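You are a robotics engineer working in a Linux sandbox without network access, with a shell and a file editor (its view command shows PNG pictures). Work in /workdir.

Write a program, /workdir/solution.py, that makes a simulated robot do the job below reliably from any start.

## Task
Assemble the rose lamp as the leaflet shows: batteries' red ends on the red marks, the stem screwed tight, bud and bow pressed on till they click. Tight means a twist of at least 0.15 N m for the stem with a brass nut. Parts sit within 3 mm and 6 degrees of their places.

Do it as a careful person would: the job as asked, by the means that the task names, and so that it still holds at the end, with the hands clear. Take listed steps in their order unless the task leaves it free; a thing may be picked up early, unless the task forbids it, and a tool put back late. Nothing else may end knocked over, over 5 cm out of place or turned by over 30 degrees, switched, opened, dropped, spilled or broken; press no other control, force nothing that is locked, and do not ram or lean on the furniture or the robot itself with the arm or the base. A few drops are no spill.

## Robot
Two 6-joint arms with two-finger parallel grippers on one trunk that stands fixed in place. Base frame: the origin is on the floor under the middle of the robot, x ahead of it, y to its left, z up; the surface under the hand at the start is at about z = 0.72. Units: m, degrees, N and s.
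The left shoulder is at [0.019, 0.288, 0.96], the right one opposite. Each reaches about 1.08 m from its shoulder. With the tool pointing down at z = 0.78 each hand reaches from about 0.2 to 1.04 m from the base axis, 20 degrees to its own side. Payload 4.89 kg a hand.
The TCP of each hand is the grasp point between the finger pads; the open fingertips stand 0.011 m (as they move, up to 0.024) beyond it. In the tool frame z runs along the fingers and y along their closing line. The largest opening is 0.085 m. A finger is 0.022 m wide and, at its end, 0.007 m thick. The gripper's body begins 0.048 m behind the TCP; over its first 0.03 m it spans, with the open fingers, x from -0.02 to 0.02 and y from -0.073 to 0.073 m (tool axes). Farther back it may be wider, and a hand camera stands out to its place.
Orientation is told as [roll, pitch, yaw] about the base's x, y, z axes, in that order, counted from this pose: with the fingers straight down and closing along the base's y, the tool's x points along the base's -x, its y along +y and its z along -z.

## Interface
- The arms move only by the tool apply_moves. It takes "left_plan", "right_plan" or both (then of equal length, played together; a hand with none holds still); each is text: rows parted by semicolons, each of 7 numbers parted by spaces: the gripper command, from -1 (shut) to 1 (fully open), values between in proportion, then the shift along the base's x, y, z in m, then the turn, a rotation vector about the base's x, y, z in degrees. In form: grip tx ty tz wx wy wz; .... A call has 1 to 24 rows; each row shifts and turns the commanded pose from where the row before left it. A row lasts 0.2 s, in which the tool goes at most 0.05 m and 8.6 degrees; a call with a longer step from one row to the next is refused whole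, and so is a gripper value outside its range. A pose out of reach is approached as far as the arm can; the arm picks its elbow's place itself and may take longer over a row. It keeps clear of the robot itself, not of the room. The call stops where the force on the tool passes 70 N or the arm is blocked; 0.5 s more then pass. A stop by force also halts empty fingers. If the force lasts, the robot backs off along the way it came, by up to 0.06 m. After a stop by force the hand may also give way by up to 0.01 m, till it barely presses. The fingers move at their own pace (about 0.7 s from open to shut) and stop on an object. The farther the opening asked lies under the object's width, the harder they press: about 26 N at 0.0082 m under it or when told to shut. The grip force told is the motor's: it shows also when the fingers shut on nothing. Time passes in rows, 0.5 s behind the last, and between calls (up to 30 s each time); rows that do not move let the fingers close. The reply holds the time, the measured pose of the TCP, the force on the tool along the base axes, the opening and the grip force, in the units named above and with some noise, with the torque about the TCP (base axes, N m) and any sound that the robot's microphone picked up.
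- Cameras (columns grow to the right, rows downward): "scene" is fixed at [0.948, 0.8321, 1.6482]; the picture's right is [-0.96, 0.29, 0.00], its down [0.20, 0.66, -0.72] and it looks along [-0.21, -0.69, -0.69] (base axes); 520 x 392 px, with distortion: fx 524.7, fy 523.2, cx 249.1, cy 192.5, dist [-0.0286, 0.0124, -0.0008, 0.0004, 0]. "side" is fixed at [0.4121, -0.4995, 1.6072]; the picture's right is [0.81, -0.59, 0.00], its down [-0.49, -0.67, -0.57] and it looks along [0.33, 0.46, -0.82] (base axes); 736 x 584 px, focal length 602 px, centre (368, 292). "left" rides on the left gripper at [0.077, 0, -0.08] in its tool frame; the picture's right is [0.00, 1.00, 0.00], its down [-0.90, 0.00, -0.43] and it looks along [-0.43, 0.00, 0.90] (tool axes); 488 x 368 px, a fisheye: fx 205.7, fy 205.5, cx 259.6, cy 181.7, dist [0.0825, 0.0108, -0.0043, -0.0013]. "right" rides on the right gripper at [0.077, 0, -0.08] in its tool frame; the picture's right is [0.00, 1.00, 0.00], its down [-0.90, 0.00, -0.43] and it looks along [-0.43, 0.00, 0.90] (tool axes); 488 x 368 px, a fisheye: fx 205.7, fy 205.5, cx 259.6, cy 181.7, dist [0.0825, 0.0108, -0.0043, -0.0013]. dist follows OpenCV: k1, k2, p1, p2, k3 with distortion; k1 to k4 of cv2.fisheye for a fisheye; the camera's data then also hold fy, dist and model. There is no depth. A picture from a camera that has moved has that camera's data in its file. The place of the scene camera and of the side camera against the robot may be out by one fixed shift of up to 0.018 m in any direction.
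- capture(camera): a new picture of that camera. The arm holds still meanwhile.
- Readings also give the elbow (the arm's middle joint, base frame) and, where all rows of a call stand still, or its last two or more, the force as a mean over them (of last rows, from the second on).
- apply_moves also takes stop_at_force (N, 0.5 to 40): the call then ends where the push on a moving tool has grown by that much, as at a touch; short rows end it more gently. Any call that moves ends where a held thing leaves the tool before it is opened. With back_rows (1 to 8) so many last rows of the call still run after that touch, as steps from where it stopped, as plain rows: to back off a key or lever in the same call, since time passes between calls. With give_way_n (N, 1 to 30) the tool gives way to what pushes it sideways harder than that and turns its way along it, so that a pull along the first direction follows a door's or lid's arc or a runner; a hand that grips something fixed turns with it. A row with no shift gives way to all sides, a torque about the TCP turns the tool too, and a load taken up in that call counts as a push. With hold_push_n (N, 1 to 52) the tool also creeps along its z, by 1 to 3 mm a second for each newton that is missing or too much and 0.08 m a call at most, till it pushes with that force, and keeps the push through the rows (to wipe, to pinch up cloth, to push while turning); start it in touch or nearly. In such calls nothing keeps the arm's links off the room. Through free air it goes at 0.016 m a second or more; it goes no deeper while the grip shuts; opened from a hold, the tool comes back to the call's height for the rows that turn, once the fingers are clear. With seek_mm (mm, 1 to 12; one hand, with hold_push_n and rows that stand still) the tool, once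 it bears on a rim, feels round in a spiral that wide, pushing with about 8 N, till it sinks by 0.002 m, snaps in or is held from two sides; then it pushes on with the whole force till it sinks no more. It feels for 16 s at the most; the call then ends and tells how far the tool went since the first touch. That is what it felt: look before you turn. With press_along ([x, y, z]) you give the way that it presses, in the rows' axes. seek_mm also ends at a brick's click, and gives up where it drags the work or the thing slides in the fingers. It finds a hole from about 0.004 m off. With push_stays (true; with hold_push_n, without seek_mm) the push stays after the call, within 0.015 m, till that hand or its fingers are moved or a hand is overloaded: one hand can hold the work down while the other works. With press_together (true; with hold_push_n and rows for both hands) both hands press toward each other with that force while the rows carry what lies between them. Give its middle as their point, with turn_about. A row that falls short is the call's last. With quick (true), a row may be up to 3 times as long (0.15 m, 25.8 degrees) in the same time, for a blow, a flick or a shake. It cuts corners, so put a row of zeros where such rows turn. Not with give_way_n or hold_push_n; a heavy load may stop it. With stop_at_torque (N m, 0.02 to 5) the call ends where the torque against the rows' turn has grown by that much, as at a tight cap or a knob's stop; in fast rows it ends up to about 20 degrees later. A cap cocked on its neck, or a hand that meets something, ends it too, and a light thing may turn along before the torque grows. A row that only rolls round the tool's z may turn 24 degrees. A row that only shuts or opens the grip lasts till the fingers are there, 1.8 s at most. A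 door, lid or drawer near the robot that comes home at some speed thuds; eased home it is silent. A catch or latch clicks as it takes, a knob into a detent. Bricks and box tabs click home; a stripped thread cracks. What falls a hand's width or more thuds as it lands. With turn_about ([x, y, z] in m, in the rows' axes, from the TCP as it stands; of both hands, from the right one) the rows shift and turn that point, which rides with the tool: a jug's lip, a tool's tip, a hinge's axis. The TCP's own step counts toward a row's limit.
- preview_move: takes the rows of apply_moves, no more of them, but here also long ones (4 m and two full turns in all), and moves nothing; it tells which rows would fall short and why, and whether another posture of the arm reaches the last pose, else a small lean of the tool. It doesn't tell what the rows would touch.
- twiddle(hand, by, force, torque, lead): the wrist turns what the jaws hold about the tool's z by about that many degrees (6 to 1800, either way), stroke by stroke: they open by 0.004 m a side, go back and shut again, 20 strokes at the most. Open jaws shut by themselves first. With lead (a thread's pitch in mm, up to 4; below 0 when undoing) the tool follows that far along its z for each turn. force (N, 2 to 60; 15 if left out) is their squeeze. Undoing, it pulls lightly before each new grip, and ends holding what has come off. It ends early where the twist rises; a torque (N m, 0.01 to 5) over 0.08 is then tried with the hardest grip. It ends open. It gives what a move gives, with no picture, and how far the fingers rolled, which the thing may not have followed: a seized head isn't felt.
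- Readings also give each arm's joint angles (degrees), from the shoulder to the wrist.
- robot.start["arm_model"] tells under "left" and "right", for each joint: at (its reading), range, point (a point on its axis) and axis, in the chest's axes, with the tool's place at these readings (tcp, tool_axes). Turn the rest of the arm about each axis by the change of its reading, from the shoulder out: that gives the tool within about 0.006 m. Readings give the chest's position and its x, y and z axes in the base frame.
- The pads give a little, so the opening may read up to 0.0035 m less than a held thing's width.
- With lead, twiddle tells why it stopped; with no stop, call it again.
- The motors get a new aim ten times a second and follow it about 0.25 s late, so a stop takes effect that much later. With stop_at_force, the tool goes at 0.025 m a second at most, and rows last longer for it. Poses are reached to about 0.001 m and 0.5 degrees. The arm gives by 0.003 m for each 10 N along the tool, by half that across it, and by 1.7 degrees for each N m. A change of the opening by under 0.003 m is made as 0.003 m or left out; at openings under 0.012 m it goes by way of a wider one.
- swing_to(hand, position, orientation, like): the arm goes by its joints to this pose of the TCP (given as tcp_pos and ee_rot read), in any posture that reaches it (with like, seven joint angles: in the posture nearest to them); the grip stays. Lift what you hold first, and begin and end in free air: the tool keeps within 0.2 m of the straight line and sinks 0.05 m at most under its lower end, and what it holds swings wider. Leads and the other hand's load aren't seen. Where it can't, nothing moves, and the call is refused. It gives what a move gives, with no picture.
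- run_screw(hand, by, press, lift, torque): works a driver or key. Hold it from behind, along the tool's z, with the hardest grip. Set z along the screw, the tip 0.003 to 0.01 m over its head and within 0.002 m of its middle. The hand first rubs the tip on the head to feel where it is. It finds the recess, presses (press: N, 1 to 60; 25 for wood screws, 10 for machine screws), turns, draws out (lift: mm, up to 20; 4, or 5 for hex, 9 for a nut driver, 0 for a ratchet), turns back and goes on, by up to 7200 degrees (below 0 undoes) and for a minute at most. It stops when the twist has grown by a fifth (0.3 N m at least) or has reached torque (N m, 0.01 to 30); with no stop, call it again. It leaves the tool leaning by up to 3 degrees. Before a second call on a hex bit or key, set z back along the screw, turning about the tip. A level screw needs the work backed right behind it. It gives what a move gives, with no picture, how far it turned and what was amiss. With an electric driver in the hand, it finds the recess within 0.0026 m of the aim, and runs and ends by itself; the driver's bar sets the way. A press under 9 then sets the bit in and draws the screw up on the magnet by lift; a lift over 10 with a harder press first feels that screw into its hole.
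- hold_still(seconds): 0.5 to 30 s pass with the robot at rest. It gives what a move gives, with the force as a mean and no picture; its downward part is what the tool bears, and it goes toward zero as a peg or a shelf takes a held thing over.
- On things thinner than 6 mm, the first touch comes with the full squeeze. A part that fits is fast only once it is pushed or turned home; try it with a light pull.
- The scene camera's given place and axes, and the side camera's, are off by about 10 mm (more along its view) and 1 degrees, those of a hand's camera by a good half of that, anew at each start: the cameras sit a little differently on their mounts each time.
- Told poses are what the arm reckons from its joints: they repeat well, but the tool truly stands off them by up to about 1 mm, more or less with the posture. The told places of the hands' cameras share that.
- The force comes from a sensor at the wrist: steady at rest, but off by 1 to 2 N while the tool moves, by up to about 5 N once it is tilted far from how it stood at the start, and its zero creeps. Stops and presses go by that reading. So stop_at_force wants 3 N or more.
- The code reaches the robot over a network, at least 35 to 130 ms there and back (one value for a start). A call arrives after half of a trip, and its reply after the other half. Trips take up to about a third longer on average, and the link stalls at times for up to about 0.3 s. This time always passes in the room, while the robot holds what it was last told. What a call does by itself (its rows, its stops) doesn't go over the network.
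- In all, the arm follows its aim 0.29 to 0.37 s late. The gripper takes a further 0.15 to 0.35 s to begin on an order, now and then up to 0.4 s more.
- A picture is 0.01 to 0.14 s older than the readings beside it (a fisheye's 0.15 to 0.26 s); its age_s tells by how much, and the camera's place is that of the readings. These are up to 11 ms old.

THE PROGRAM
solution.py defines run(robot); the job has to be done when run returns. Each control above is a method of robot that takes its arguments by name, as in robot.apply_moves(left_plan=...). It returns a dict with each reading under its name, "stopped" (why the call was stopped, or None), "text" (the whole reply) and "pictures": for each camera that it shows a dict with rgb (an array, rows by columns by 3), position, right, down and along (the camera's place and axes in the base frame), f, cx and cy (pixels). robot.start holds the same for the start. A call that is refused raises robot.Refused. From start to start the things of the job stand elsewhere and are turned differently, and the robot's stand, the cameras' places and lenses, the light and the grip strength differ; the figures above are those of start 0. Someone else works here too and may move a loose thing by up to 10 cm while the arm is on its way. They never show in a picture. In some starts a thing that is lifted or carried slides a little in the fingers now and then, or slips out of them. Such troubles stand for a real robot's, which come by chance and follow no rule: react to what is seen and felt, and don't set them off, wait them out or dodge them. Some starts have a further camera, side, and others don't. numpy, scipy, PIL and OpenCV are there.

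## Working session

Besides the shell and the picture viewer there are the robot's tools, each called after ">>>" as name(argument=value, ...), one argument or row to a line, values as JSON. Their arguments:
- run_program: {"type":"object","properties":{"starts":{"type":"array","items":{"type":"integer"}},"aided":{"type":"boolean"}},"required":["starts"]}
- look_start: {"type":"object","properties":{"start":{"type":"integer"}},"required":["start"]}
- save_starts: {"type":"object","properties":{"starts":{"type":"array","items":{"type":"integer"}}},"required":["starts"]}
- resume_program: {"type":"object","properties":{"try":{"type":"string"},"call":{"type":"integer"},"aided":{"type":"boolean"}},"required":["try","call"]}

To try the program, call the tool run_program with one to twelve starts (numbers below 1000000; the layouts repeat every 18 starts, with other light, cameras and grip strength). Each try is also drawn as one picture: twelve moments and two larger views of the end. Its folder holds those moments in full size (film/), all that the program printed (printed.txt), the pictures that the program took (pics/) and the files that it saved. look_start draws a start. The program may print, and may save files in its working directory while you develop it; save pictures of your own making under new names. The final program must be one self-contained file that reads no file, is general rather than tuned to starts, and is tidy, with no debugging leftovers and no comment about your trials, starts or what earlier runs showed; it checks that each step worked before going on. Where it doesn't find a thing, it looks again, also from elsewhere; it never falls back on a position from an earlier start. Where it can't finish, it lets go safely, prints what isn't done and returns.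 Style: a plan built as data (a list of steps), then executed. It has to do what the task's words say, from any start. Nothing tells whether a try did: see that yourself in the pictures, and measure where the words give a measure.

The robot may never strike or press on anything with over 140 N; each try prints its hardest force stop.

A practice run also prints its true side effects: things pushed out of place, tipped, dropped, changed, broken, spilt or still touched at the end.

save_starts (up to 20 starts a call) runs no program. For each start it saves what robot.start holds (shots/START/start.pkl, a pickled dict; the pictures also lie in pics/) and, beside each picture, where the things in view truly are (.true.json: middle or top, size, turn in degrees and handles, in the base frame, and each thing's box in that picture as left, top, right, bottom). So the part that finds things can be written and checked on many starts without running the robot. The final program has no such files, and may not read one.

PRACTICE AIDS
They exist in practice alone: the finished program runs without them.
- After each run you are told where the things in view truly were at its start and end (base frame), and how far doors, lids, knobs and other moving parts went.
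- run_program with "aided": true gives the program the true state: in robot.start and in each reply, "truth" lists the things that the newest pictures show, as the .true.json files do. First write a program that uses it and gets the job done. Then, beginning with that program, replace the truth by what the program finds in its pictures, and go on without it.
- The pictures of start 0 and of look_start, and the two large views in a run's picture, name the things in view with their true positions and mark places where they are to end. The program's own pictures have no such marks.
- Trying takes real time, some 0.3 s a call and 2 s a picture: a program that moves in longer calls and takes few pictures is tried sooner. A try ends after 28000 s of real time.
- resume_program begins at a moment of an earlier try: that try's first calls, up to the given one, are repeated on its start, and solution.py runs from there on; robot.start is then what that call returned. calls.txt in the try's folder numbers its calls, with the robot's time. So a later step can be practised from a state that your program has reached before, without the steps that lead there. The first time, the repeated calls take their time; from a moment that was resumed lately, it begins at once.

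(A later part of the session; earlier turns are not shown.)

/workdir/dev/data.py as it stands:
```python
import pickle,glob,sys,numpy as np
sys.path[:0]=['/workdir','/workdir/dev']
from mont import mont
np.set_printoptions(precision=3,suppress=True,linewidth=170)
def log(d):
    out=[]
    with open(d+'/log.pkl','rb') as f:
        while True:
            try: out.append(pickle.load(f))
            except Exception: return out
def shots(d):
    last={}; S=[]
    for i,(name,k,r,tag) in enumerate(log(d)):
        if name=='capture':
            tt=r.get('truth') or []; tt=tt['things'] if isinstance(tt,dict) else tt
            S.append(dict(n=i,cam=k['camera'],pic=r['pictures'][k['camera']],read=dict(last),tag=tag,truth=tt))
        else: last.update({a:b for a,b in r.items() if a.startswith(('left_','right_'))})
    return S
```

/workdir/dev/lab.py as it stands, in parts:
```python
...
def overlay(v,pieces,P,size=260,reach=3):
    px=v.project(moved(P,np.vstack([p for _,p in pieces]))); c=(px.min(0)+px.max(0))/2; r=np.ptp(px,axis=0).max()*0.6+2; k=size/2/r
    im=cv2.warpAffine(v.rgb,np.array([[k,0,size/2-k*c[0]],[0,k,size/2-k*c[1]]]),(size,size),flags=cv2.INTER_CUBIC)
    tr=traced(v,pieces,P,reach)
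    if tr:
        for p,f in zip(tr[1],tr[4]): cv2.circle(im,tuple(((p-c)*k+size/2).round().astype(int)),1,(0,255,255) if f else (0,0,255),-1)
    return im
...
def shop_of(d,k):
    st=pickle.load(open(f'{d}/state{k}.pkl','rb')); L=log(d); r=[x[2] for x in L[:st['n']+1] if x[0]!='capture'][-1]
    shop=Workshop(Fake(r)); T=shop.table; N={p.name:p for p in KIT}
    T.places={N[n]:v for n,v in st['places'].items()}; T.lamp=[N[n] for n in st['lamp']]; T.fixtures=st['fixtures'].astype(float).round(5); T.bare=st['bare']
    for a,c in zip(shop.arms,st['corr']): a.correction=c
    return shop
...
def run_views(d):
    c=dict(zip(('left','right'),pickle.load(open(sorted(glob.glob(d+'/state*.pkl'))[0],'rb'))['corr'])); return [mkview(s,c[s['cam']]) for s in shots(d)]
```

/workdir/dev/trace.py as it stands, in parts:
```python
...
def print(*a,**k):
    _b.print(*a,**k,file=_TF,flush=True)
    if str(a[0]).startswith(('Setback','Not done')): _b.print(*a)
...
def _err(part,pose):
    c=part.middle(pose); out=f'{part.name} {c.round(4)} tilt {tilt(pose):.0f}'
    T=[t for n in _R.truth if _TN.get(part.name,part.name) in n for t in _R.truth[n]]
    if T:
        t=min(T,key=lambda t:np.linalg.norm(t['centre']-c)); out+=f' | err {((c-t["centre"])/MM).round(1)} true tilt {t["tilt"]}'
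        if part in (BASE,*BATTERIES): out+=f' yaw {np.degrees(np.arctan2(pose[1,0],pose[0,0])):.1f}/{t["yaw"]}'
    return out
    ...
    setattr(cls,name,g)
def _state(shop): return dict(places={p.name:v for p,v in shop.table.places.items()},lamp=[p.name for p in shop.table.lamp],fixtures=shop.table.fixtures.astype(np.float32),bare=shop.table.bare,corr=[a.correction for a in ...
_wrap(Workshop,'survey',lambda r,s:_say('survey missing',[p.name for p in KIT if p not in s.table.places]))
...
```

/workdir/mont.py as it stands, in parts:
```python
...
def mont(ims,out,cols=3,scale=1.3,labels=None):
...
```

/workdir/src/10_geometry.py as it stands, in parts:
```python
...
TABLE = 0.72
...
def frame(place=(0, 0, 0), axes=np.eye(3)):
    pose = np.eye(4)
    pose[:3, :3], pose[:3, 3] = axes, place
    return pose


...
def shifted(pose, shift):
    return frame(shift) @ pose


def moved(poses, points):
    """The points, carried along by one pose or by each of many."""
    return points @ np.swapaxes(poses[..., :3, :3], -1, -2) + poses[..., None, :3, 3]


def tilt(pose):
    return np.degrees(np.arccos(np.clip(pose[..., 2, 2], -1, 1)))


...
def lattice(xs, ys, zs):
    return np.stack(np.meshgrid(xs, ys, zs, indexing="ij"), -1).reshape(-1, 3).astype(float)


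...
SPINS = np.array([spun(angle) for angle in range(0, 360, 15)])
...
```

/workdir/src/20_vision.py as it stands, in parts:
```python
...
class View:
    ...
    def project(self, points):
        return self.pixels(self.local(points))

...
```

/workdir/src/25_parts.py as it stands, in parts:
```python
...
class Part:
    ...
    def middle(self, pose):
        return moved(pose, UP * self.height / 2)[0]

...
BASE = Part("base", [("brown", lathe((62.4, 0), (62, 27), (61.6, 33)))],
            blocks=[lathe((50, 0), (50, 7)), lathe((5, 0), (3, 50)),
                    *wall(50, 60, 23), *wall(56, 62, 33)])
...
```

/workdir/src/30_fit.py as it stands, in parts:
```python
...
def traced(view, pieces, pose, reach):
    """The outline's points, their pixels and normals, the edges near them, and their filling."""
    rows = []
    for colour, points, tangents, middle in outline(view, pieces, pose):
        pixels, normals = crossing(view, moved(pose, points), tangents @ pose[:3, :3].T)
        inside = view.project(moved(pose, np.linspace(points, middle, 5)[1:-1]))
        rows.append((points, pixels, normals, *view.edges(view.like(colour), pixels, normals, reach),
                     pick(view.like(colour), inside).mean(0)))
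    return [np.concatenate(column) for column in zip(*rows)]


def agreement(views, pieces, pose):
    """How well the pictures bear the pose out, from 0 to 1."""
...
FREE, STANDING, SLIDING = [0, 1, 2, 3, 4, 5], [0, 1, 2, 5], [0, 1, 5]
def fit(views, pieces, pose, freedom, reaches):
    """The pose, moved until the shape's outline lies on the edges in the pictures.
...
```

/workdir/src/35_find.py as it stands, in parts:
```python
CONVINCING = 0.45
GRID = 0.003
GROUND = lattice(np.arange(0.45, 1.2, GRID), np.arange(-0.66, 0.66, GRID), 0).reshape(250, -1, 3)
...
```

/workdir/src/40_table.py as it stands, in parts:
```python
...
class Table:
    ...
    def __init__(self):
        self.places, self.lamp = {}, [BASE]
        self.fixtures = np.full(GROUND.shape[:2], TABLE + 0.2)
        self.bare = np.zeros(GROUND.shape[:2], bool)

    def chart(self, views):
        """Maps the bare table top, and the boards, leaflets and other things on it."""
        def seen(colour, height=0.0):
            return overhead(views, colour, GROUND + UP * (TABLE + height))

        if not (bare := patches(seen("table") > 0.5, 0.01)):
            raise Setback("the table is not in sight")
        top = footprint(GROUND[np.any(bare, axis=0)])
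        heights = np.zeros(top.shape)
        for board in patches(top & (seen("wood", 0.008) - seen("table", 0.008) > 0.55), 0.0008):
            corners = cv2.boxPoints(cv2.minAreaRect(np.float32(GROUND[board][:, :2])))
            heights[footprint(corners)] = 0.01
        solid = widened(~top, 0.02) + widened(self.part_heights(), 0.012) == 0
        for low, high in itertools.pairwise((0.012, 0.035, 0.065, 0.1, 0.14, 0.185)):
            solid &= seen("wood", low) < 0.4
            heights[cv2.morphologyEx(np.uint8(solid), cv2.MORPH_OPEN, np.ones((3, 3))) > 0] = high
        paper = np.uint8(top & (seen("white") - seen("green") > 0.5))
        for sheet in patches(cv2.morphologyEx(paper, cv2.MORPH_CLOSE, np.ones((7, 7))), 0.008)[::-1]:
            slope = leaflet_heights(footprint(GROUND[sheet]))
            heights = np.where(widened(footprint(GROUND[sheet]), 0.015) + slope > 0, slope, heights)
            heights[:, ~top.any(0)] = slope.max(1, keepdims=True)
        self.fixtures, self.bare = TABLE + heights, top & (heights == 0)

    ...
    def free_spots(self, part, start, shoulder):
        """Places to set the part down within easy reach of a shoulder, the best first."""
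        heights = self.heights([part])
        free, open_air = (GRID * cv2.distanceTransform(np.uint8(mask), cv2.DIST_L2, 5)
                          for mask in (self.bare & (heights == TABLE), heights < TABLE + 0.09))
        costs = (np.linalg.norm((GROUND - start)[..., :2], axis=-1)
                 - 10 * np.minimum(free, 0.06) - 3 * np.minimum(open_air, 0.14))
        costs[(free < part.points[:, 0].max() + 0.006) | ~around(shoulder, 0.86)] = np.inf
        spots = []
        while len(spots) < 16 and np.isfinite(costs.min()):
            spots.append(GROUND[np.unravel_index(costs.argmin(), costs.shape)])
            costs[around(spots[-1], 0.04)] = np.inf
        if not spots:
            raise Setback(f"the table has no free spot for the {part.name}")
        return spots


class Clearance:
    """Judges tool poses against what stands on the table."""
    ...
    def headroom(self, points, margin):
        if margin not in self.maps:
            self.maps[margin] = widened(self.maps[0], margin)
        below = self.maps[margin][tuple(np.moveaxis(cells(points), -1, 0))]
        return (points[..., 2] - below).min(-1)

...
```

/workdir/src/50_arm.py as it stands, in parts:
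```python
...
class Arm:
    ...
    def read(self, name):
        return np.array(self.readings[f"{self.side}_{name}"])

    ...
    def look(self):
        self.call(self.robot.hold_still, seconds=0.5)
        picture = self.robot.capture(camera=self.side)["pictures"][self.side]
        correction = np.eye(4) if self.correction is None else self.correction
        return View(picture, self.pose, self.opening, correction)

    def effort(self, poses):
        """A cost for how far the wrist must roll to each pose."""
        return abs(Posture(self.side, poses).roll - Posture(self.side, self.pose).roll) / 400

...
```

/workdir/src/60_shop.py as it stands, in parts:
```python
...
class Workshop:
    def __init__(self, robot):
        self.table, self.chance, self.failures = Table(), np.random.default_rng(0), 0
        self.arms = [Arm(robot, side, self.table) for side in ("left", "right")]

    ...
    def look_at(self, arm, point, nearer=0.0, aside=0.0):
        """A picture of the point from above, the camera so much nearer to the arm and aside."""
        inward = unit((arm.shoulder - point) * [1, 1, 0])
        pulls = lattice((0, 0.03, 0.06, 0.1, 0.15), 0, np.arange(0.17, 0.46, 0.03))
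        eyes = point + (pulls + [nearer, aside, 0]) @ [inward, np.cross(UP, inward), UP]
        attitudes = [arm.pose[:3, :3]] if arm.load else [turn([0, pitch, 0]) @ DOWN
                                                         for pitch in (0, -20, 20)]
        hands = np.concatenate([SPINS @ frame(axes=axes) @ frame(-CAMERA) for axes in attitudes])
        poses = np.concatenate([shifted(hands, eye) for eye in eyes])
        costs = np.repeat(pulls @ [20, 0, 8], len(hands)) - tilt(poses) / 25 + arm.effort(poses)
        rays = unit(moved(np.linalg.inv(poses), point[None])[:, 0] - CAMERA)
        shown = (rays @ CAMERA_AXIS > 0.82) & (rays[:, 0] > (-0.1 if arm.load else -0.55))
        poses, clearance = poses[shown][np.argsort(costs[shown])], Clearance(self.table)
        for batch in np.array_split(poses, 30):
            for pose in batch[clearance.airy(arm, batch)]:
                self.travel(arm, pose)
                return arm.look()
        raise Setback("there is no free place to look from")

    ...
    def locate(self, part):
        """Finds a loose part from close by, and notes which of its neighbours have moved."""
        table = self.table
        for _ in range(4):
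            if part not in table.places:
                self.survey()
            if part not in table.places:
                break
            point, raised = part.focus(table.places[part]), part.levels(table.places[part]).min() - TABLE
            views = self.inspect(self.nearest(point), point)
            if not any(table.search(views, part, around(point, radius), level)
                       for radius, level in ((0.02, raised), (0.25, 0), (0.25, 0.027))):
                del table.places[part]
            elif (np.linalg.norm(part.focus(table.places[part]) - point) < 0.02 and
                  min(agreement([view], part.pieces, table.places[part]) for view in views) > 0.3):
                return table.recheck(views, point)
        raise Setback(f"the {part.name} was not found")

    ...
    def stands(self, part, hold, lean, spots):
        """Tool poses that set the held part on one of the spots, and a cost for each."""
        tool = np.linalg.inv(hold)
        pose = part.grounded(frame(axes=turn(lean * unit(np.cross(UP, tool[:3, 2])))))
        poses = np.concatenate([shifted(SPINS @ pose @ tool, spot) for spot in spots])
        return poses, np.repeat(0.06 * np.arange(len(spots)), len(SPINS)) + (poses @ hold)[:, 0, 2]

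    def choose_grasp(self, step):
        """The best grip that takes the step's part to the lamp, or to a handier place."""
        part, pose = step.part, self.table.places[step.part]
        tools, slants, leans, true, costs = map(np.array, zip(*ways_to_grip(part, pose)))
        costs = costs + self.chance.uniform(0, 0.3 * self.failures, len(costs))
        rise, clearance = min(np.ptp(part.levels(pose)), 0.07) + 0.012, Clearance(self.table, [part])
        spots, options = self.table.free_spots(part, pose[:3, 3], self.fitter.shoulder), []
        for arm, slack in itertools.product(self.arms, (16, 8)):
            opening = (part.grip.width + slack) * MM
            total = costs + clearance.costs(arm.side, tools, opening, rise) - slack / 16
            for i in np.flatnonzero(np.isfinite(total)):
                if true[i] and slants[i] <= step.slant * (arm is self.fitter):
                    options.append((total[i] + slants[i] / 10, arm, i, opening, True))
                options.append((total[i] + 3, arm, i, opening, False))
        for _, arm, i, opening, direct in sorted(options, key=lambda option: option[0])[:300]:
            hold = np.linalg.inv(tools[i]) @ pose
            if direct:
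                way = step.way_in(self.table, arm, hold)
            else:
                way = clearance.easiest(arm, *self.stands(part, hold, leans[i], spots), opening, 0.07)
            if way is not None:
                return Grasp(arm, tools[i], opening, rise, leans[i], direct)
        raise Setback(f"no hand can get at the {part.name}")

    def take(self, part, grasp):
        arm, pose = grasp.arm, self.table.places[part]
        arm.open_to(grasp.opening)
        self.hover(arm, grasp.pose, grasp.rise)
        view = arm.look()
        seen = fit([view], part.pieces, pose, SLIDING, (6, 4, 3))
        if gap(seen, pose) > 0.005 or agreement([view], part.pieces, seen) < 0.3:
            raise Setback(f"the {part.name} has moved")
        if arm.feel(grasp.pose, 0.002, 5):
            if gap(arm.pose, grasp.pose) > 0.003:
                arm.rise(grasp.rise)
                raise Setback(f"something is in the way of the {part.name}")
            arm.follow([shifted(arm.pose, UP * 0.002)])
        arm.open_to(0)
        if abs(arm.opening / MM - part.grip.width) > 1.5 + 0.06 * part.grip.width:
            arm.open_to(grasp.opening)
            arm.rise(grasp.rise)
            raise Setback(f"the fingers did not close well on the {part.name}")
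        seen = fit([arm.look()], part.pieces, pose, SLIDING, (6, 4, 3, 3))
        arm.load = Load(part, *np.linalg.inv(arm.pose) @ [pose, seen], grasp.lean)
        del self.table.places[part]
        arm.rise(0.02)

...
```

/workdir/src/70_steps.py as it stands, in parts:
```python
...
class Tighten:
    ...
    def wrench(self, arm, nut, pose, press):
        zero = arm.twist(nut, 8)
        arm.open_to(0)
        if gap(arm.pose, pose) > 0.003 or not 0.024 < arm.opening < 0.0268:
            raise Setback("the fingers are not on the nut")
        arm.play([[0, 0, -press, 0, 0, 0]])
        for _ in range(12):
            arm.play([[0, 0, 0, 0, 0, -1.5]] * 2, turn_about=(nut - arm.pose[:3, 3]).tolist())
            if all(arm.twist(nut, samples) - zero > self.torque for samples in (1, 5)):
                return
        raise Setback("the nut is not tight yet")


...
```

View /workdir/v/a.png

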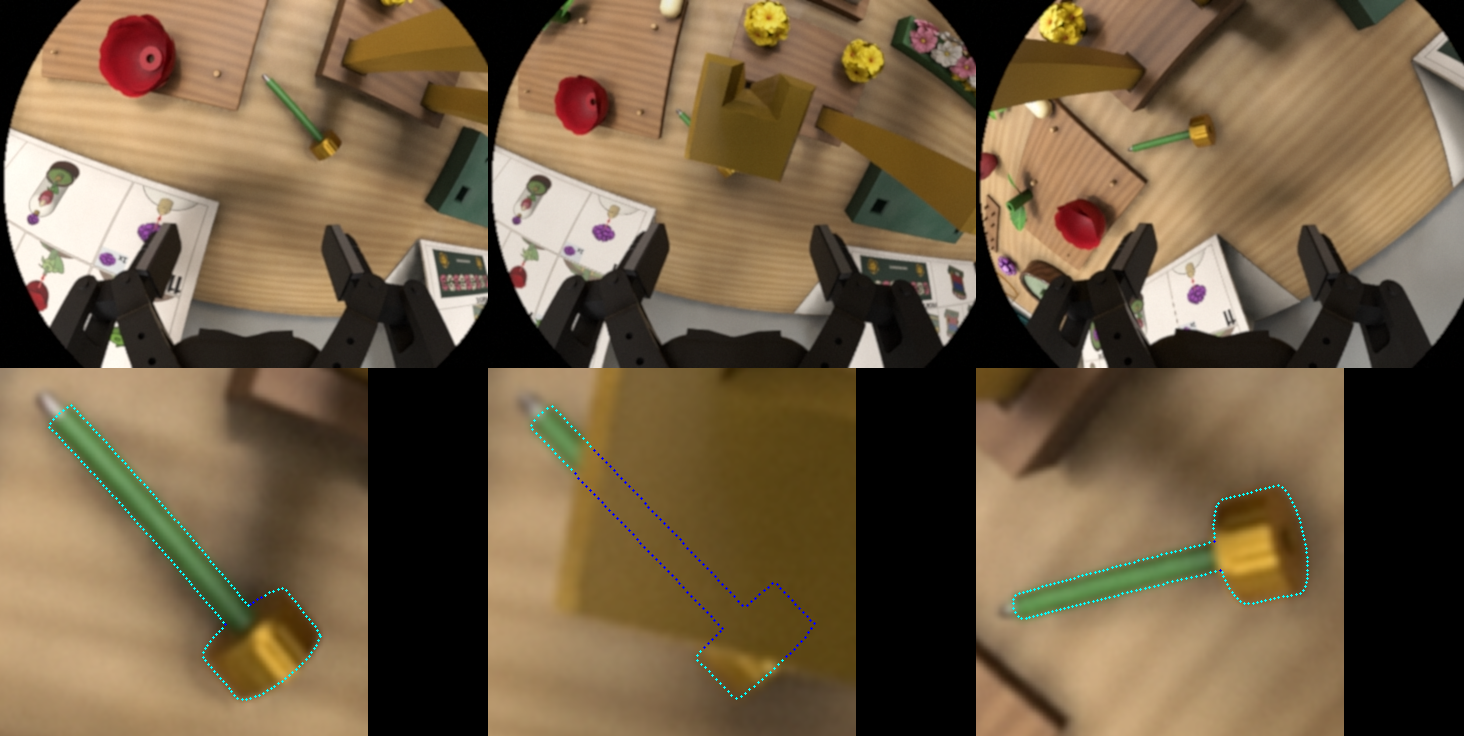

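```bash
cd /workdir && python - <<'E'
def sub(f,*pairs):
    s=open(f).read()
    for a,b in pairs:
        assert a in s,(f,a); s=s.replace(a,b)
    open(f,'w').write(s)
open('dev/ed.py','w').write('''def sub(f,*pairs):
    import glob
    f=glob.glob('/workdir/src/'+f+'*')[0] if f[0].isdigit() else f
    s=open(f).read()
    for a,b in zip(pairs[::2],pairs[1::2]):
        assert a in s,(f,a); s=s.replace(a,b)
    open(f,'w').write(s)
''')
E
./py - <<'E'
from ed import sub
sub('30',"        inside = view.project(moved(pose, np.linspace(points, middle, 5)[1:-1]))\n",
"""        deepest = points + np.clip(middle - points, -0.008, 0.008)
        inside = view.project(moved(pose, np.linspace(points, deepest, 5)[1:-1]))
""")
sub('40',"self.bare = np.zeros(GROUND.shape[:2], bool)","self.top = np.zeros(GROUND.shape[:2], bool)",
"self.fixtures, self.bare = TABLE + heights, top & (heights == 0)","self.fixtures, self.top = TABLE + heights, top",
"""        free, open_air = (GRID * cv2.distanceTransform(np.uint8(mask), cv2.DIST_L2, 5)
                          for mask in (self.bare & (heights == TABLE), heights < TABLE + 0.09))
        costs = (np.linalg.norm((GROUND - start)[..., :2], axis=-1)
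                 - 10 * np.minimum(free, 0.06) - 3 * np.minimum(open_air, 0.14))
""","""        free, airy, inland = (GRID * cv2.distanceTransform(np.uint8(mask), cv2.DIST_L2, 5) for mask in
                              (self.top & (heights == TABLE), heights < TABLE + 0.09, self.top))
        costs = (np.linalg.norm((GROUND - start)[..., :2], axis=-1) - 10 * np.minimum(free, 0.055)
                 - 3 * np.minimum(airy, 0.14) - 4 * np.minimum(inland, 0.1))
""")
sub('60',"""        poses = np.concatenate([shifted(SPINS @ pose @ tool, spot) for spot in spots])
""","""        pose = shifted(pose, -part.middle(pose) * [1, 1, 0])
        poses = np.concatenate([shifted(SPINS @ pose @ tool, spot) for spot in spots])
""",
"""        costs = np.repeat(pulls @ [20, 0, 8], len(hands)) - tilt(poses) / 25 + arm.effort(poses)
""","""        clearance = Clearance(self.table)
        hidden = clearance.headroom(np.linspace(point, eyes, 30, axis=1)[:, 12:], 0.009) < 0
        costs = np.repeat(abs(pulls) @ [20, 25, 8] + 3 * hidden, len(hands))
        costs += arm.effort(poses) - tilt(poses) / 25
""",
"lattice((0, 0.03, 0.06, 0.1, 0.15), 0, np.arange(0.17, 0.46, 0.03))","lattice((-0.03, 0, 0.03, 0.06, 0.1, 0.15), (-0.04, 0, 0.04), np.arange(0.17, 0.46, 0.03))",
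"poses, clearance = poses[shown][np.argsort(costs[shown])], Clearance(self.table)\n        for batch in np.array_split(poses, 30):","for batch in np.array_split(poses[shown][np.argsort(costs[shown])], 60):",
"min(agreement([view], part.pieces, table.places[part]) for view in views) > 0.3","np.median([agreement([view], part.pieces, table.places[part]) for view in views]) > CONVINCING",
"""        costs = costs + self.chance.uniform(0, 0.3 * self.failures, len(costs))
""","""        for failed in self.failed_grasps:
            costs += 3 * np.exp(-((tools - failed) ** 2).sum(1) @ [3, 3, 3, 2500])
""",
"""        self.arms = [""","""        self.failed_grasps = []
        self.arms = [""",
"""        view = arm.look()
        seen = fit""","""        self.failed_grasps.append(grasp.pose)
        view = arm.look()
        seen = fit""",
"""        del self.table.places[part]
        arm.rise""","""        del self.table.places[part], self.failed_grasps[-1]
        arm.rise""")
sub('70',"0.024 < arm","0.023 < arm")
sub('dev/trace.py',"bare=shop.table.bare","top=shop.table.top")
sub('dev/lab.py',"T.bare=st['bare']","T.top=st.get('top')")
E
./mk
```

```text
(no output)
```

>>> run_program(
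  starts=[11,1],
  aided=true,
)

```text
start 11: the program ran to its end; ended at 1704 s after 990 calls; force stops 0; side effects: none; picture: runs/034_start11/film.png
truly, at the start (base frame, m): round lamp base middle [0.881, -0.101, 0.745], turned -91.0 degrees; white battery with a red end middle [0.681, -0.002, 0.727], turned -76.0 degrees; white battery with a red end middle [0.78, -0.03, 0.727], turned -134.0 degrees; moss green cover middle [0.895, -0.25, 0.729], turned -90.0 degrees; sleeve with two leaves middle [0.791, 0.096, 0.747], turned 118.0 degrees; pale green calyx middle [0.691, 0.169, 0.728], turned 154.0 degrees; wide red petal cup middle [0.875, 0.153, 0.747], turned 149.0 degrees; narrow pink petal cup middle [0.709, 0.078, 0.739], turned 132.0 degrees; clear dome middle [0.756, -0.317, 0.813], turned 168.0 degrees; stem with a brass nut middle [0.89, 0.278, 0.728], turned 177.0 degrees; cream light bud middle [0.763, 0.22, 0.739], turned -88.0 degrees; purple rosette bow middle [0.774, -0.166, 0.732], turned 85.0 degrees; gold grooved post middle [0.835, 0.305, 0.812], turned -180.0 degrees; gold grooved post middle [0.835, 0.385, 0.812], turned -180.0 degrees; yellow posy middle [0.78, 0.305, 0.754], turned -90.0 degrees; yellow posy middle [0.78, 0.385, 0.754], turned -90.0 degrees
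truly, at the end (base frame, m): round lamp base middle [0.881, -0.104, 0.745], turned 138.0 degrees; white battery with a red end middle [0.899, -0.083, 0.735], turned 138.0 degrees; white battery with a red end middle [0.862, -0.125, 0.735], turned -42.0 degrees; moss green cover middle [0.881, -0.104, 0.752], turned 141.0 degrees; sleeve with two leaves middle [0.843, 0.07, 0.747], turned 121.0 degrees; pale green calyx middle [0.691, 0.169, 0.728], turned 154.0 degrees; wide red petal cup middle [0.875, 0.153, 0.747], turned 149.0 degrees; narrow pink petal cup middle [0.709, 0.078, 0.739], turned 132.0 degrees; clear dome middle [0.756, -0.317, 0.813], turned 168.0 degrees; stem with a brass nut middle [0.881, -0.104, 0.803], turned -118.0 degrees; cream light bud middle [0.763, 0.22, 0.739], turned -88.0 degrees; purple rosette bow middle [0.774, -0.166, 0.732], turned 85.0 degrees; pink flower crown middle [0.72, 0.55, 0.751], turned -90.0 degrees; white name card middle [0.72, 0.345, 0.745], turned -90.0 degrees; yellow posy middle [0.78, 0.385, 0.754], turned -90.0 degrees
Setback at 'screw the stem on': the stem does not find its way in.
Setback at 'tighten the stem': the nut is not tight yet.
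Setback at 'tighten the stem': the nut is not tight yet.
Setback at 'tighten the stem': the nut is not tight yet.
Setback at 'tighten the stem': the nut is not tight yet.
Setback at 'tighten the stem': the nut is not tight yet.
Setback at 'tighten the stem': the nut is not tight yet.
Not done: tighten the stem; slide the leaf sleeve on; slide the calyx on; slide the red cup on; slide the pink cup on; press the bud on; put the dome on; press the bow on.

start 1: the program ran to its end; ended at 2718 s after 1397 calls; force stops 0; side effects: none; picture: runs/034_start1/film.png
truly, at the start (base frame, m): round lamp base middle [0.78, -0.03, 0.745], turned -87.0 degrees; white battery with a red end middle [0.893, -0.006, 0.727], turned 34.0 degrees; white battery with a red end middle [0.667, -0.176, 0.727], turned -86.0 degrees; moss green cover middle [0.848, -0.21, 0.729], turned -92.0 degrees; sleeve with two leaves middle [0.66, 0.089, 0.737], turned -160.0 degrees; pale green calyx middle [0.825, 0.113, 0.738], turned 31.0 degrees; wide red petal cup middle [1.005, 0.325, 0.737], turned -145.0 degrees; narrow pink petal cup middle [0.792, 0.223, 0.749], turned -5.0 degrees; clear dome middle [0.714, -0.289, 0.813], turned -94.0 degrees; stem with a brass nut middle [0.657, 0.26, 0.729], turned 177.0 degrees; cream light bud middle [0.731, 0.172, 0.739], turned -94.0 degrees; purple rosette bow middle [0.747, -0.149, 0.732], turned -65.0 degrees; yellow posy middle [0.73, 0.355, 0.754], turned -90.0 degrees; gold grooved post middle [0.785, 0.355, 0.812], turned -180.0 degrees; white name card middle [0.67, 0.395, 0.745], turned -90.0 degrees; yellow posy middle [0.73, 0.435, 0.754], turned -90.0 degrees
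truly, at the end (base frame, m): round lamp base middle [0.797, -0.045, 0.745], turned -139.0 degrees; white battery with a red end middle [0.778, -0.024, 0.735], turned -139.0 degrees; white battery with a red end middle [0.815, -0.066, 0.735], turned 41.0 degrees; moss green cover middle [0.796, -0.046, 0.752], turned -130.0 degrees; sleeve with two leaves middle [0.66, 0.089, 0.737], turned -160.0 degrees; pale green calyx middle [0.825, 0.113, 0.738], turned 31.0 degrees; wide red petal cup middle [1.005, 0.325, 0.737], turned -145.0 degrees; narrow pink petal cup middle [0.792, 0.223, 0.749], turned -5.0 degrees; clear dome middle [0.714, -0.289, 0.813], turned -94.0 degrees; stem with a brass nut middle [0.797, -0.045, 0.803], turned 112.0 degrees; cream light bud middle [0.731, 0.172, 0.739], turned -94.0 degrees; purple rosette bow middle [0.747, -0.149, 0.732], turned -65.0 degrees; pink flower crown middle [0.67, 0.6, 0.751], turned -90.0 degrees; white name card middle [0.67, 0.395, 0.745], turned -90.0 degrees; yellow posy middle [0.73, 0.435, 0.754], turned -90.0 degrees; folded teal t-shirt middle [0.75, -0.522, 0.751], turned -89.0 degrees
Setback at 'screw the stem on': the stem is not home.
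Setback at 'screw the stem on': the stem was not found.
Setback at 'screw the stem on': the stem was not found.
Setback at 'screw the stem on': the stem was not found.
Setback at 'screw the stem on': the stem was not found.
Setback at 'screw the stem on': the stem was not found.
Not done: screw the stem on; tighten the stem; slide the leaf sleeve on; slide the calyx on; slide the red cup on; slide the pink cup on; press the bud on; put the dome on; press the bow on.
```

```bash
cd /workdir; sed -n '/put the cover in\./,$p' runs/034_start1/trace.txt | cut -c1-150 | grep -v "held\|==" | sed 's/true tilt//; s/yaw [-0-9./]* //; s/  */ /g'
```

```text
Done: put the cover in.
 215 locate stem [0.6574 0.2604 0.7289] tilt 99 | err [ 0.4 0.4 -0.1] 98
 215 grasp left relay lean 0 tilt 49 open 0.023 roll 91 cost 0.08
 227 took 0.0067 seen-hold [-0.2 0.1 -0.3]
 232 feel True [-0.2 0.2 5.2] [ 3.3 -0.8 -0.1]
 234 put [0.65 0.216 0.833] tilt 50
 243 locate stem [0.6566 0.1973 0.7625] tilt 0 | err [-0.4 0.3 0.5] 0
 243 grasp left direct tilt 0 open 0.023 roll 4 cost 0.00
 256 took 0.0067 seen-hold [ 0. 0.1 -0. ]
 259 sight base [ 0.7806 -0.0298 0.745 ] tilt 0 | err [0.6 0.2 0. ] 0 cam [0. 0. 0.19] a 0.76 drift [ 0.2 -0.1 0. ]
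 264 feel True [-0.1 0.2 8. ] [0.4 0.1 1.5]
 >> 265 536.7 ['fingers rolled: 720.0']
 >> 266 586.0 ['fingers rolled: 720.0']
 >> 267 635.5 ['fingers rolled: 720.0']
 >> 268 683.9 ['fingers rolled: 394.0', 'stopped: the grip shut on nothing']
 277 feel False [-0.4 -0.7 -0.7] [ 1.1 -0.6 -0.3]
 278 secure False excess -5.7
Setback at 'screw the stem on': the stem is not home.
 288 feel False [ 0.2 0.2 -0.6] [-0.1 0.2 0.4]
 289 secure False excess -5.6
 359 survey missing []
 428 survey missing ['stem']
Setback at 'screw the stem on': the stem was not found.
 489 survey missing []
 560 survey missing []
 630 survey missing []
 700 survey missing []
Setback at 'screw the stem on': the stem was not found.
 771 survey missing []
 841 survey missing []
 911 survey missing []
 982 survey missing ['stem']
Setback at 'screw the stem on': the stem was not found.
 1043 survey missing []
 1113 survey missing []
 1183 survey missing []
 1253 survey missing []
Setback at 'screw the stem on': the stem was not found.
 1324 survey missing []
 1395 survey missing ['stem']
Setback at 'screw the stem on': the stem was not found.
Not done: screw the stem on; tighten the stem; slide the leaf sleeve on; slide the calyx on; slide the red cup on; slide the pink cup on; press the bu
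```

```bash
cd /workdir && cat > tl <<'E'
#!/bin/bash
# tl RUN from-pattern [to-pattern]
sed -n "/$2/,/${3:-ZZZZ}/p" runs/$1/trace.txt | cut -c1-${W:-150} | grep -v "${X:-held\|==}" | sed 's/true tilt//; s/yaw [-0-9./]* //; s/  */ /g'
E
chmod +x tl; W=420 X='==' ./tl 034_start11 "put the cover in\." | grep -v "^ [0-9]* feel True \[.* 11\.[0-9]\]" ; export OMP_NUM_THREADS=1; cat > dev/calls.py <<'E'
from lab import *
L=log('runs/'+sys.argv[1]); h=sys.argv[2]
for i in range(int(sys.argv[3]),int(sys.argv[4])+1):
    name,k,r,tag=L[i]
    if name=='capture': continue
    print(i,name[:5],r[h+'_tcp_pos'],r[h+'_ee_rot'],'F',r.get(h+'_mean force',r[h+'_ft_force']),'M',r[h+'_moment'],r[h+'_opening'],r[h+'_finger_force'],r[h+'_joint angles'][-1])
E
./py dev/calls.py 034_start1 left 263 270
```

```text
Done: put the cover in.
 212 locate stem [0.8898 0.2778 0.7284] tilt 98 | err [-0.2 -0.2 0.4] 98
 212 grasp left relay lean 98 tilt 22 open 0.023 roll -51 cost 0.62
 224 took 0.0066 seen-hold [0.7 1.6 0.3]
 229 feel True [-0. 0. 5.1] [0.1 0.2 0.6]
 231 put [ 0.799 -0.019 0.817] tilt 22
 243 locate stem [ 0.7859 -0.034 0.7285] tilt 98 | err [ 0.9 -1. 0.5] 98
 243 grasp right relay lean 0 tilt 38 open 0.023 roll -26 cost 0.21
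 255 took 0.0066 seen-hold [-2. -0.9 1.6]
 261 feel True [ 0.4 -0. 5.3] [ 1.6 0.4 -0.6]
 263 put [ 0.756 -0.065 0.831] tilt 60
 272 locate stem [ 0.7735 -0.0756 0.7673] tilt 0 | err [ 0.5 -0.6 5.3] 0
 272 grasp right direct tilt 0 open 0.023 roll -3 cost 0.00
 285 took 0.0066 seen-hold [ 2.7 -0. -0. ]
 288 sight base [ 0.8783 -0.1018 0.745 ] tilt 0 | err [ 0.3 -1.8 0. ] 0 cam [-0. -0. 0.2] a 0.77 drift [-0.3 -0.6 0. ] 
 held stem [ 0.9219 -0.1658 0.8235] tilt 0 | err [-0.1 -0.8 4.5] 0
 293 feel True [ 0. 0.1 12.9] [-0.8 0.6 0.9]
 298 feel True [-0.1 0.4 13.1] [-0.2 0.6 0.9]
 303 feel True [ 0.5 0.6 13.1] [-0.5 0. 1.1]
 308 feel True [-0.3 -0. 12.9] [-0.4 0.2 0.7]
 313 feel True [ 0. 0.1 13. ] [-0.3 0.1 0.8]
 318 feel True [ 0.3 0.2 13.2] [-0.5 0. 0.4]
 323 feel True [-0.3 0.1 13.2] [-0.5 0.3 0. ]
 328 feel True [ 0.2 0. 13.2] [0.3 0.1 0.8]
 333 feel True [-0. -0.7 13.4] [-0.1 0.4 0.1]
 338 feel True [ 0.5 0. 13.2] [-0.2 0.1 0.9]
 343 feel True [-0.7 0.9 13.2] [0. 0.9 0.3]
 348 feel True [ 0.3 -0.4 13.1] [-0.3 0.3 1. ]
 353 feel True [-0.1 0.1 13.3] [-0.2 0. 0.7]
 358 feel True [ 0.4 -0.5 13.5] [-0.6 -0.3 0.9]
 363 feel True [ 0.1 -0.6 13.8] [-0.4 0.1 0.9]
 368 feel True [ 0.3 -0.3 13.7] [-0.2 0.5 0.5]
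 373 feel True [ 0.1 0.7 13.7] [0.1 0.3 0.8]
 378 feel True [ 0.3 -0.4 13.7] [0.6 0.2 1.1]
 383 feel True [-0.6 0.1 13.5] [-0.1 0.3 0.5]
 388 feel True [ 0.3 0. 14.5] [0.2 0.4 0.2]
 393 feel True [-0.4 0.5 13.6] [-0.3 0.5 0.9]
 398 feel True [ 0.6 1.2 13.4] [-0.4 0.5 0.7]
 403 feel True [ 0.4 0.2 13.4] [-0.1 0.4 0.3]
 408 feel True [-0.3 0.5 13.6] [-0.3 0.7 1. ]
 413 feel True [ 0.2 -0. 13.5] [0.2 0.2 0.3]
 418 feel True [-0.5 0.3 13.6] [0. 0.3 0.5]
 423 feel True [-0. -0.6 13.8] [-0.9 1.2 0.7]
 428 feel True [ 0. 0.1 13.7] [-0.4 0.2 0.8]
 433 feel True [-0.4 0. 13.9] [0. 0. 0.]
 438 feel True [-0.5 -0.6 13.9] [-0.1 0. 0.6]
 443 feel True [ 0.1 -0.1 13.7] [-0.4 0.1 0.4]
 448 feel True [-0.1 -0.4 13.6] [-0.5 0.1 0.8]
 453 feel True [ 0.7 -0.1 13.7] [-0.6 -0.3 0.7]
 458 feel True [ 0.7 0.3 13.9] [-0.5 0.3 1. ]
 463 feel True [ 0. -0.1 15.3] [-0.6 0.4 -0.5]
 468 feel True [ 0.7 -0.1 13.9] [0.4 0.9 0.6]
 473 feel True [ 0.1 0.5 13.8] [0. 0.1 0.4]
Setback at 'screw the stem on': the stem does not find its way in.
 478 feel True [ 0.6 0. 10.9] [0.3 0.5 0.5]
 480 put [ 0.783 -0.036 0.845] tilt 0
 489 locate stem [ 0.7835 -0.0363 0.7625] tilt 0 | err [ 0.5 -1.3 0.5] 0
 489 grasp right direct tilt 0 open 0.023 roll -7 cost 0.00
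 502 took 0.0066 seen-hold [-0. 0. 0.]
 505 sight base [ 0.8819 -0.1029 0.745 ] tilt 0 | err [-0.1 -1.9 0. ] 0 cam [-0.01 0. 0.2 ] a 0.78 drift [ 0.4 -0.5 0. ] 
 held stem [ 0.9278 -0.16 0.8263] tilt 0 | err [ 0.8 -1. 0.3] 0
 510 feel True [ 0.1 -0.3 8.2] [-0.1 1. 0. ]
 >> 511 924.0 ['fingers rolled: 720.0']
 >> 512 976.5 ['fingers rolled: 720.0']
 >> 513 1050.5 ['fingers rolled: 510.0']
 >> 514 1086.4 ['fingers rolled: 114.0', 'stopped: it turns too hard, or the strokes slip, at about 0.14 N m']
 523 feel True [-0.7 -0.3 4.7] [-0.8 0.6 1.1]
 524 secure True excess -0.3
Done: screw the stem on.
 527 sight base [ 0.8803 -0.1046 0.745 ] tilt 0 | err [ 0.3 -1.6 0. ] 0 cam [-0.03 -0.01 0.2 ] a 0.83
 534 feel False [ 0.7 0.2 -1.2] [-0.4 0.6 0.4]
[8:-0.01][1:0.02][1:0.05][1:0.09][1:0.11][1:0.18][1:0.20][5:0.10][1:0.22][5:0.11][1:0.24][5:0.10][1:0.17][1:0.20][5:0.12][1:0.19][1:0.18]Setback at 'tighten the stem': the nut is not tight yet.
 594 sight base [ 0.8817 -0.1058 0.745 ] tilt 0 | err [ 1.7 -2.8 0. ] 0 cam [-0. 0. 0.29] a 0.41
 598 feel False [-0. 0.2 -1.2] [-0.9 0.6 0.4]
[8:-0.00][1:0.20][1:0.30][5:0.16][1:0.32][5:0.17][1:0.31][5:0.17][1:0.22][5:0.13][1:0.22][5:0.09][1:0.25][5:0.15][1:0.18][1:0.23][5:0.14][1:0.23][5:0.13][1:0.26][5:0.15][1:0.26][5:0.15]Setback at 'tighten the stem': the nut is not tight yet.
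 688 sight base [ 0.8818 -0.1044 0.745 ] tilt 0 | err [-0.2 -1.4 0. ] 0 cam [-0.03 -0.01 0.2 ] a 0.83
 695 feel False [-0.6 0. -1.8] [-0.8 0.5 0.1]
[8:0.01][1:0.32][5:0.17][1:0.32][5:0.16][1:0.27][5:0.16][1:0.28][5:0.16][1:0.25][5:0.13][1:0.26][5:0.15][1:0.28][5:0.17][1:0.32][5:0.19][1:0.29][5:0.19][1:0.26][5:0.14][1:0.29][5:0.18][1:0.28][5:0.14]Setback at 'tighten the stem': the nut is not tight yet.
 795 sight base [ 0.8806 -0.1051 0.745 ] tilt 0 | err [-0.4 -1.1 0. ] 0 cam [0.03 0.01 0.2 ] a 0.64
 802 feel False [-0.5 0.4 -0.7] [-0.8 0.5 0. ]
[8:0.03][1:0.17][1:0.16][1:0.14][1:0.18][1:0.17][1:0.17][1:0.13][1:0.09][1:0.17][1:0.19][1:0.27][5:0.18][1:0.29][5:0.16]Setback at 'tighten the stem': the nut is not tight yet.
 852 sight base [ 0.8801 -0.1051 0.745 ] tilt 0 | err [ 0.1 -1.1 0. ] 0 cam [-0. 0. 0.29] a 0.68
 859 feel False [-0.1 -0. -1.3] [-0.3 0.9 0.3]
[8:-0.02][1:0.25][5:0.16][1:0.23][5:0.16][1:0.23][5:0.09][1:0.20][5:0.10][1:0.15][1:0.16][1:0.16][1:0.11][1:0.16][1:0.13][1:0.16][1:0.24][5:0.13]Setback at 'tighten the stem': the nut is not tight yet.
 924 sight base [ 0.8802 -0.1048 0.745 ] tilt 0 | err [ 0.2 -0.8 0. ] 0 cam [-0.03 -0.01 0.2 ] a 0.83
 931 feel False [ 0.5 0.2 -0.8] [-0.2 0.8 -0.2]
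[8:-0.02][1:0.22][5:0.13][1:0.23][5:0.13][1:0.19][1:0.22][5:0.05][1:0.19][5:0.06][1:0.12][1:0.05][1:0.15][1:0.17][1:0.18][1:0.17][1:0.18]Setback at 'tighten the stem': the nut is not tight yet.
Not done: tighten the stem; slide the leaf sleeve on; slide the calyx on; slide the red cup on; slide the pink cup on; press the bud on; put the dome on; press the bow on.
263 apply [0.7807, -0.0296, 0.8283] [0.4, 0.3, 14.8] F [0.6, -0.1, 0.0] M [-0.01, 0.08, 0.02] 0.0067 26.9 37.8
264 apply [0.7805, -0.0296, 0.8137] [-0.2, 0.2, 14.8] F [0.4, 0.1, 1.5] M [-0.04, 0.01, 0.03] 0.0067 26.7 37.7
265 twidd [0.7807, -0.0302, 0.8114] [-0.2, -0.4, -165.6] F [0.38, 0.53, 0.84] M [-0.13, 0.06, 0.03] 0.0127 0.1 -142.7
266 twidd [0.781, -0.0312, 0.8083] [-0.3, 0.2, -165.8] F [0.44, 0.58, 0.47] M [-0.11, 0.07, 0.02] 0.0127 0.2 -142.7
267 twidd [0.7811, -0.0302, 0.806] [-0.1, 0.7, -165.7] F [0.44, -0.54, 0.65] M [0.07, 0.05, 0.01] 0.0127 0.2 -142.6
268 twidd [0.7818, -0.0313, 0.8042] [0.6, 0.1, -43.9] F [0.63, 0.42, -0.07] M [-0.09, 0.12, 0.01] 0.0 21.9 -20.8
269 apply [0.7818, -0.0313, 0.8042] [0.6, 0.1, -43.9] F [0.65, 0.42, -0.06] M [-0.11, 0.06, 0.01] 0.02 0.1 -20.8
270 apply [0.7817, -0.0313, 0.8888] [0.6, 0.1, -43.9] F [0.3, 0.1, -0.9] M [-0.05, 0.02, 0.0] 0.02 0.0 -20.8
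```

```bash
cd /workdir && export OMP_NUM_THREADS=1; cat > /tmp/b.py <<'E'
from lab import *
for s in shots('runs/034_start11'):
    if s['n']>500:
        t={k:[t for t in s['truth'] if k in t['name']] for k in ('brass','lamp base')}
        if all(t.values()): print(s['n'],t['brass'][0]['yaw'],t['lamp base'][0]['yaw'],(t['brass'][0]['yaw']-t['lamp base'][0]['yaw'])%360,t['brass'][0]['foot_top_z'],t['lamp base'][0]['centre'])
print(t['brass'][0])
E
./py /tmp/b.py; cat dev/t_cal.py; ls runs/034_start1 runs/034_start1/film; grep -n "^26[5-9]" runs/034_start1/calls.txt | cut -c1-200
```

```text
501 107.0 -97.0 204.0 [0.72, 0.805] [0.882, -0.101, 0.745]
505 31.0 -97.0 128.0 [0.784, 0.869] [0.882, -0.101, 0.745]
527 -21.0 -148.0 127.0 [0.761, 0.846] [0.88, -0.103, 0.745]
594 -44.0 -159.0 115.0 [0.761, 0.846] [0.88, -0.103, 0.745]
688 -73.0 175.0 112.0 [0.761, 0.846] [0.882, -0.103, 0.745]
795 -108.0 146.0 106.0 [0.761, 0.846] [0.881, -0.104, 0.745]
852 -114.0 141.0 105.0 [0.761, 0.846] [0.88, -0.104, 0.745]
924 -116.0 139.0 105.0 [0.761, 0.846] [0.88, -0.104, 0.745]
{'name': 'stem with a brass nut', 'centre': [0.88, -0.104, 0.803], 'size': [0.026, 0.026, 0.085], 'yaw': -116.0, 'tilt': 0, 'foot_top_z': [0.761, 0.846]}
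from lab import *
import lab
RC=pickle.load(open('dev/refcal.pkl','rb')); out={}; E=[]
for d in DIRS:
    S=shots(d)
    for h in ('right','left'):
        V=[mkview(s) for s in S if s['cam']==h]; V=V[d.endswith('30'):6]+V[6::7]; t=time.time()
        C=calibrate(V); out[d,h]=C; x,r,p=lab.DBG
        R=V[0].tool[:3,:3].T@V[0].pose[:3,:3]; e=np.r_[R@(x[:3]-RC[d,h][:3]),x[3:6]-RC[d,h][3:]]; E.append(e)
        top=abs(p[2][:,1])>0.9
        print(d[-2:],h[0],e.round(2),'bias',x[6].round(2),len(r),np.median(abs(r)).round(2),'top',np.median(r[top]).round(2),round(time.time()-t,1))
print(np.mean(E,0),np.std(E,0))
pickle.dump(out,open('dev/cal2.pkl','wb'))
runs/034_start1:
calls.txt
film
film.png
log.pkl
pics
printed.txt
solution.py
state0.pkl
state1.pkl
state2.pkl
state3.pkl
state4.pkl
trace.txt

runs/034_start1/film:
00_0s.png
01_53s.png
02_117s.png
03_218s.png
04_346s.png
05_586s.png
06_908s.png
07_1124s.png
08_1388s.png
09_1819s.png
10_2236s.png
11_2718s.png
265:265 536.7 s twiddle
266:266 586.0 s twiddle
267:267 635.5 s twiddle
268:268 683.9 s twiddle
269:269 685.4 s apply_moves
```

```bash
cd /workdir && export OMP_NUM_THREADS=1; cat > /tmp/b.py <<'E'
from lab import *
ims=[]
V=[v for v in run_views('runs/034_start11') if v.s['n'] in (594,795,852)]
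for v in V:
    t=[t for t in v.s['truth'] if 'lamp base' in t['name']][0]; P=fit([v],BASE.pieces,frame([*t['centre'][:2],TABLE]),SLIDING,(8,5,3,3)); ims.append(overlay(v,BASE.pieces,P,368)); print(P[:3,3],agreement([v],BASE.pieces,P))
f=[cv2.resize(cv2.imread(x)[...,::-1],(488,368)) for x in sorted(glob.glob('runs/034_start1/film/*'))[5:6]]+[v.rgb for v in run_views('runs/034_start1') if 257<v.s['n']<296][:2]
mont([v.rgb for v in V]+ims+f,'v/a.png',3,1)
E
./py /tmp/b.py
```

```text
[ 0.881 -0.105  0.72 ] 0.4565906182083254
[ 0.881 -0.105  0.72 ] 0.6478895690341913
[ 0.88  -0.105  0.72 ] 0.6877392975654866
```

View /workdir/v/a.png

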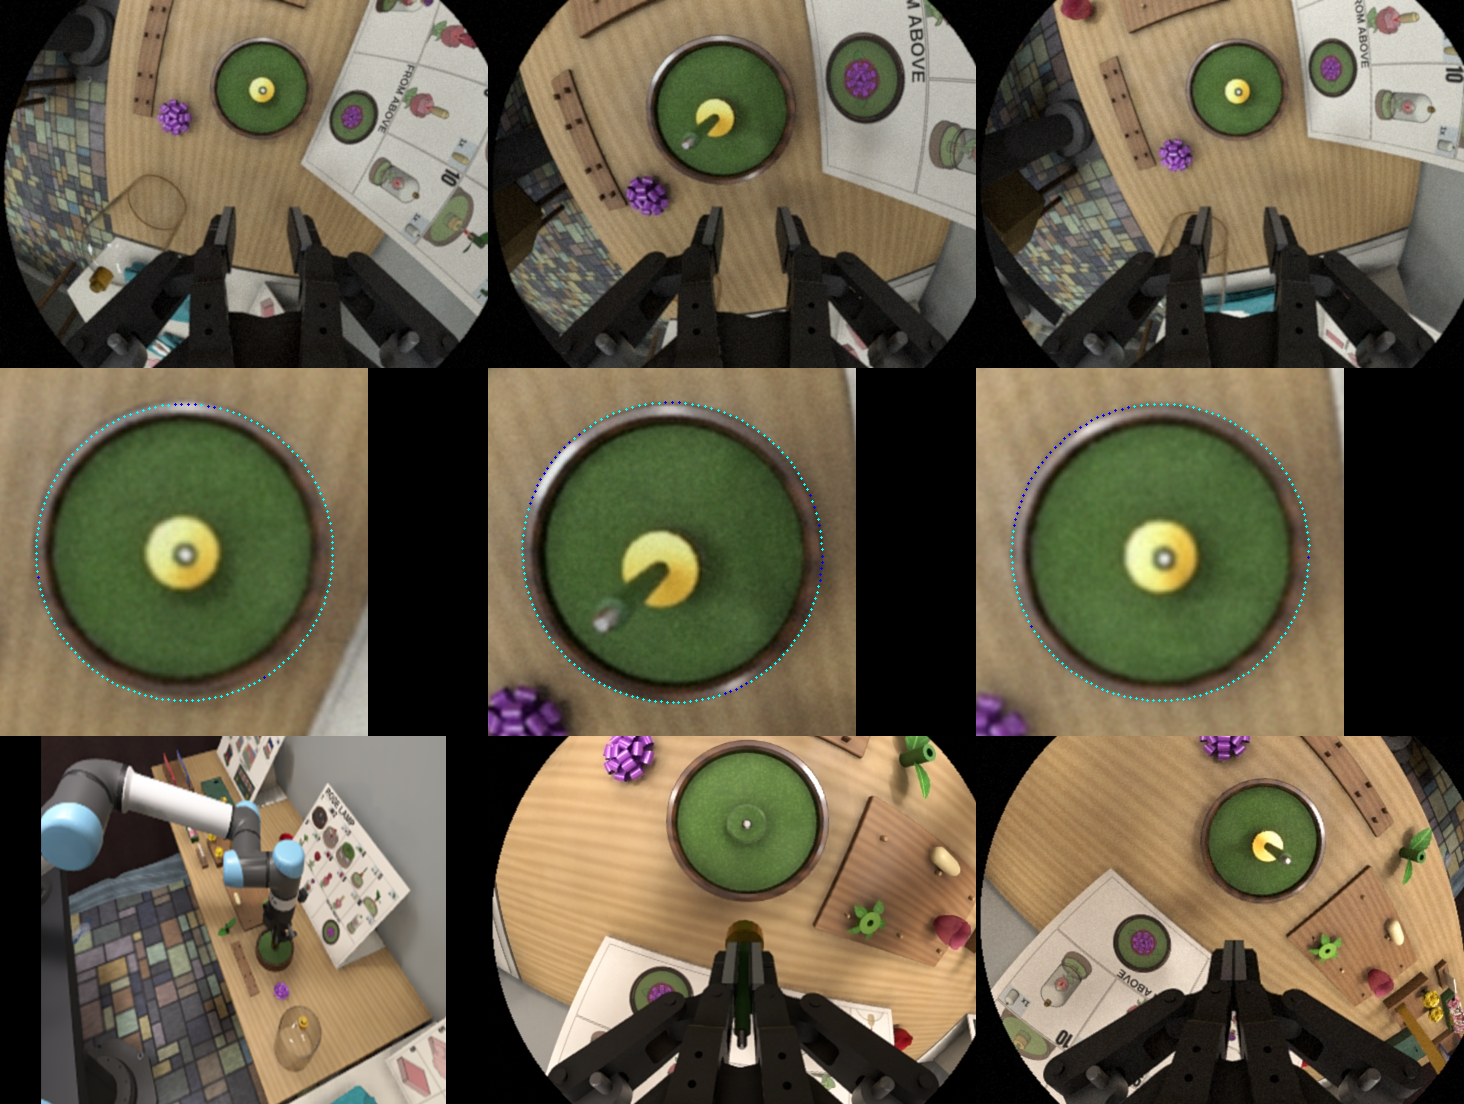

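```bash
cd /workdir && cat > /tmp/x.py <<'E'
def run(robot):
    def tr():
        r=robot.capture(camera='left'); tt=r['truth']; tt=tt['things'] if isinstance(tt,dict) else tt
        return [(t['centre'],t['yaw'],t['tilt']) for k in ('lamp base','brass') for t in tt if k in t['name']]
    print(tr())
    for i in range(7):
        r=robot.twiddle(hand='left',by=120,force=15,torque=0.2,lead=1.0)
        print(r['left_tcp_pos'],r['left_ee_rot'],r.get('fingers rolled'),r.get('strokes'),r['stopped'],tr())
E
cp /tmp/x.py solution.py
```

```text
(no output)
```

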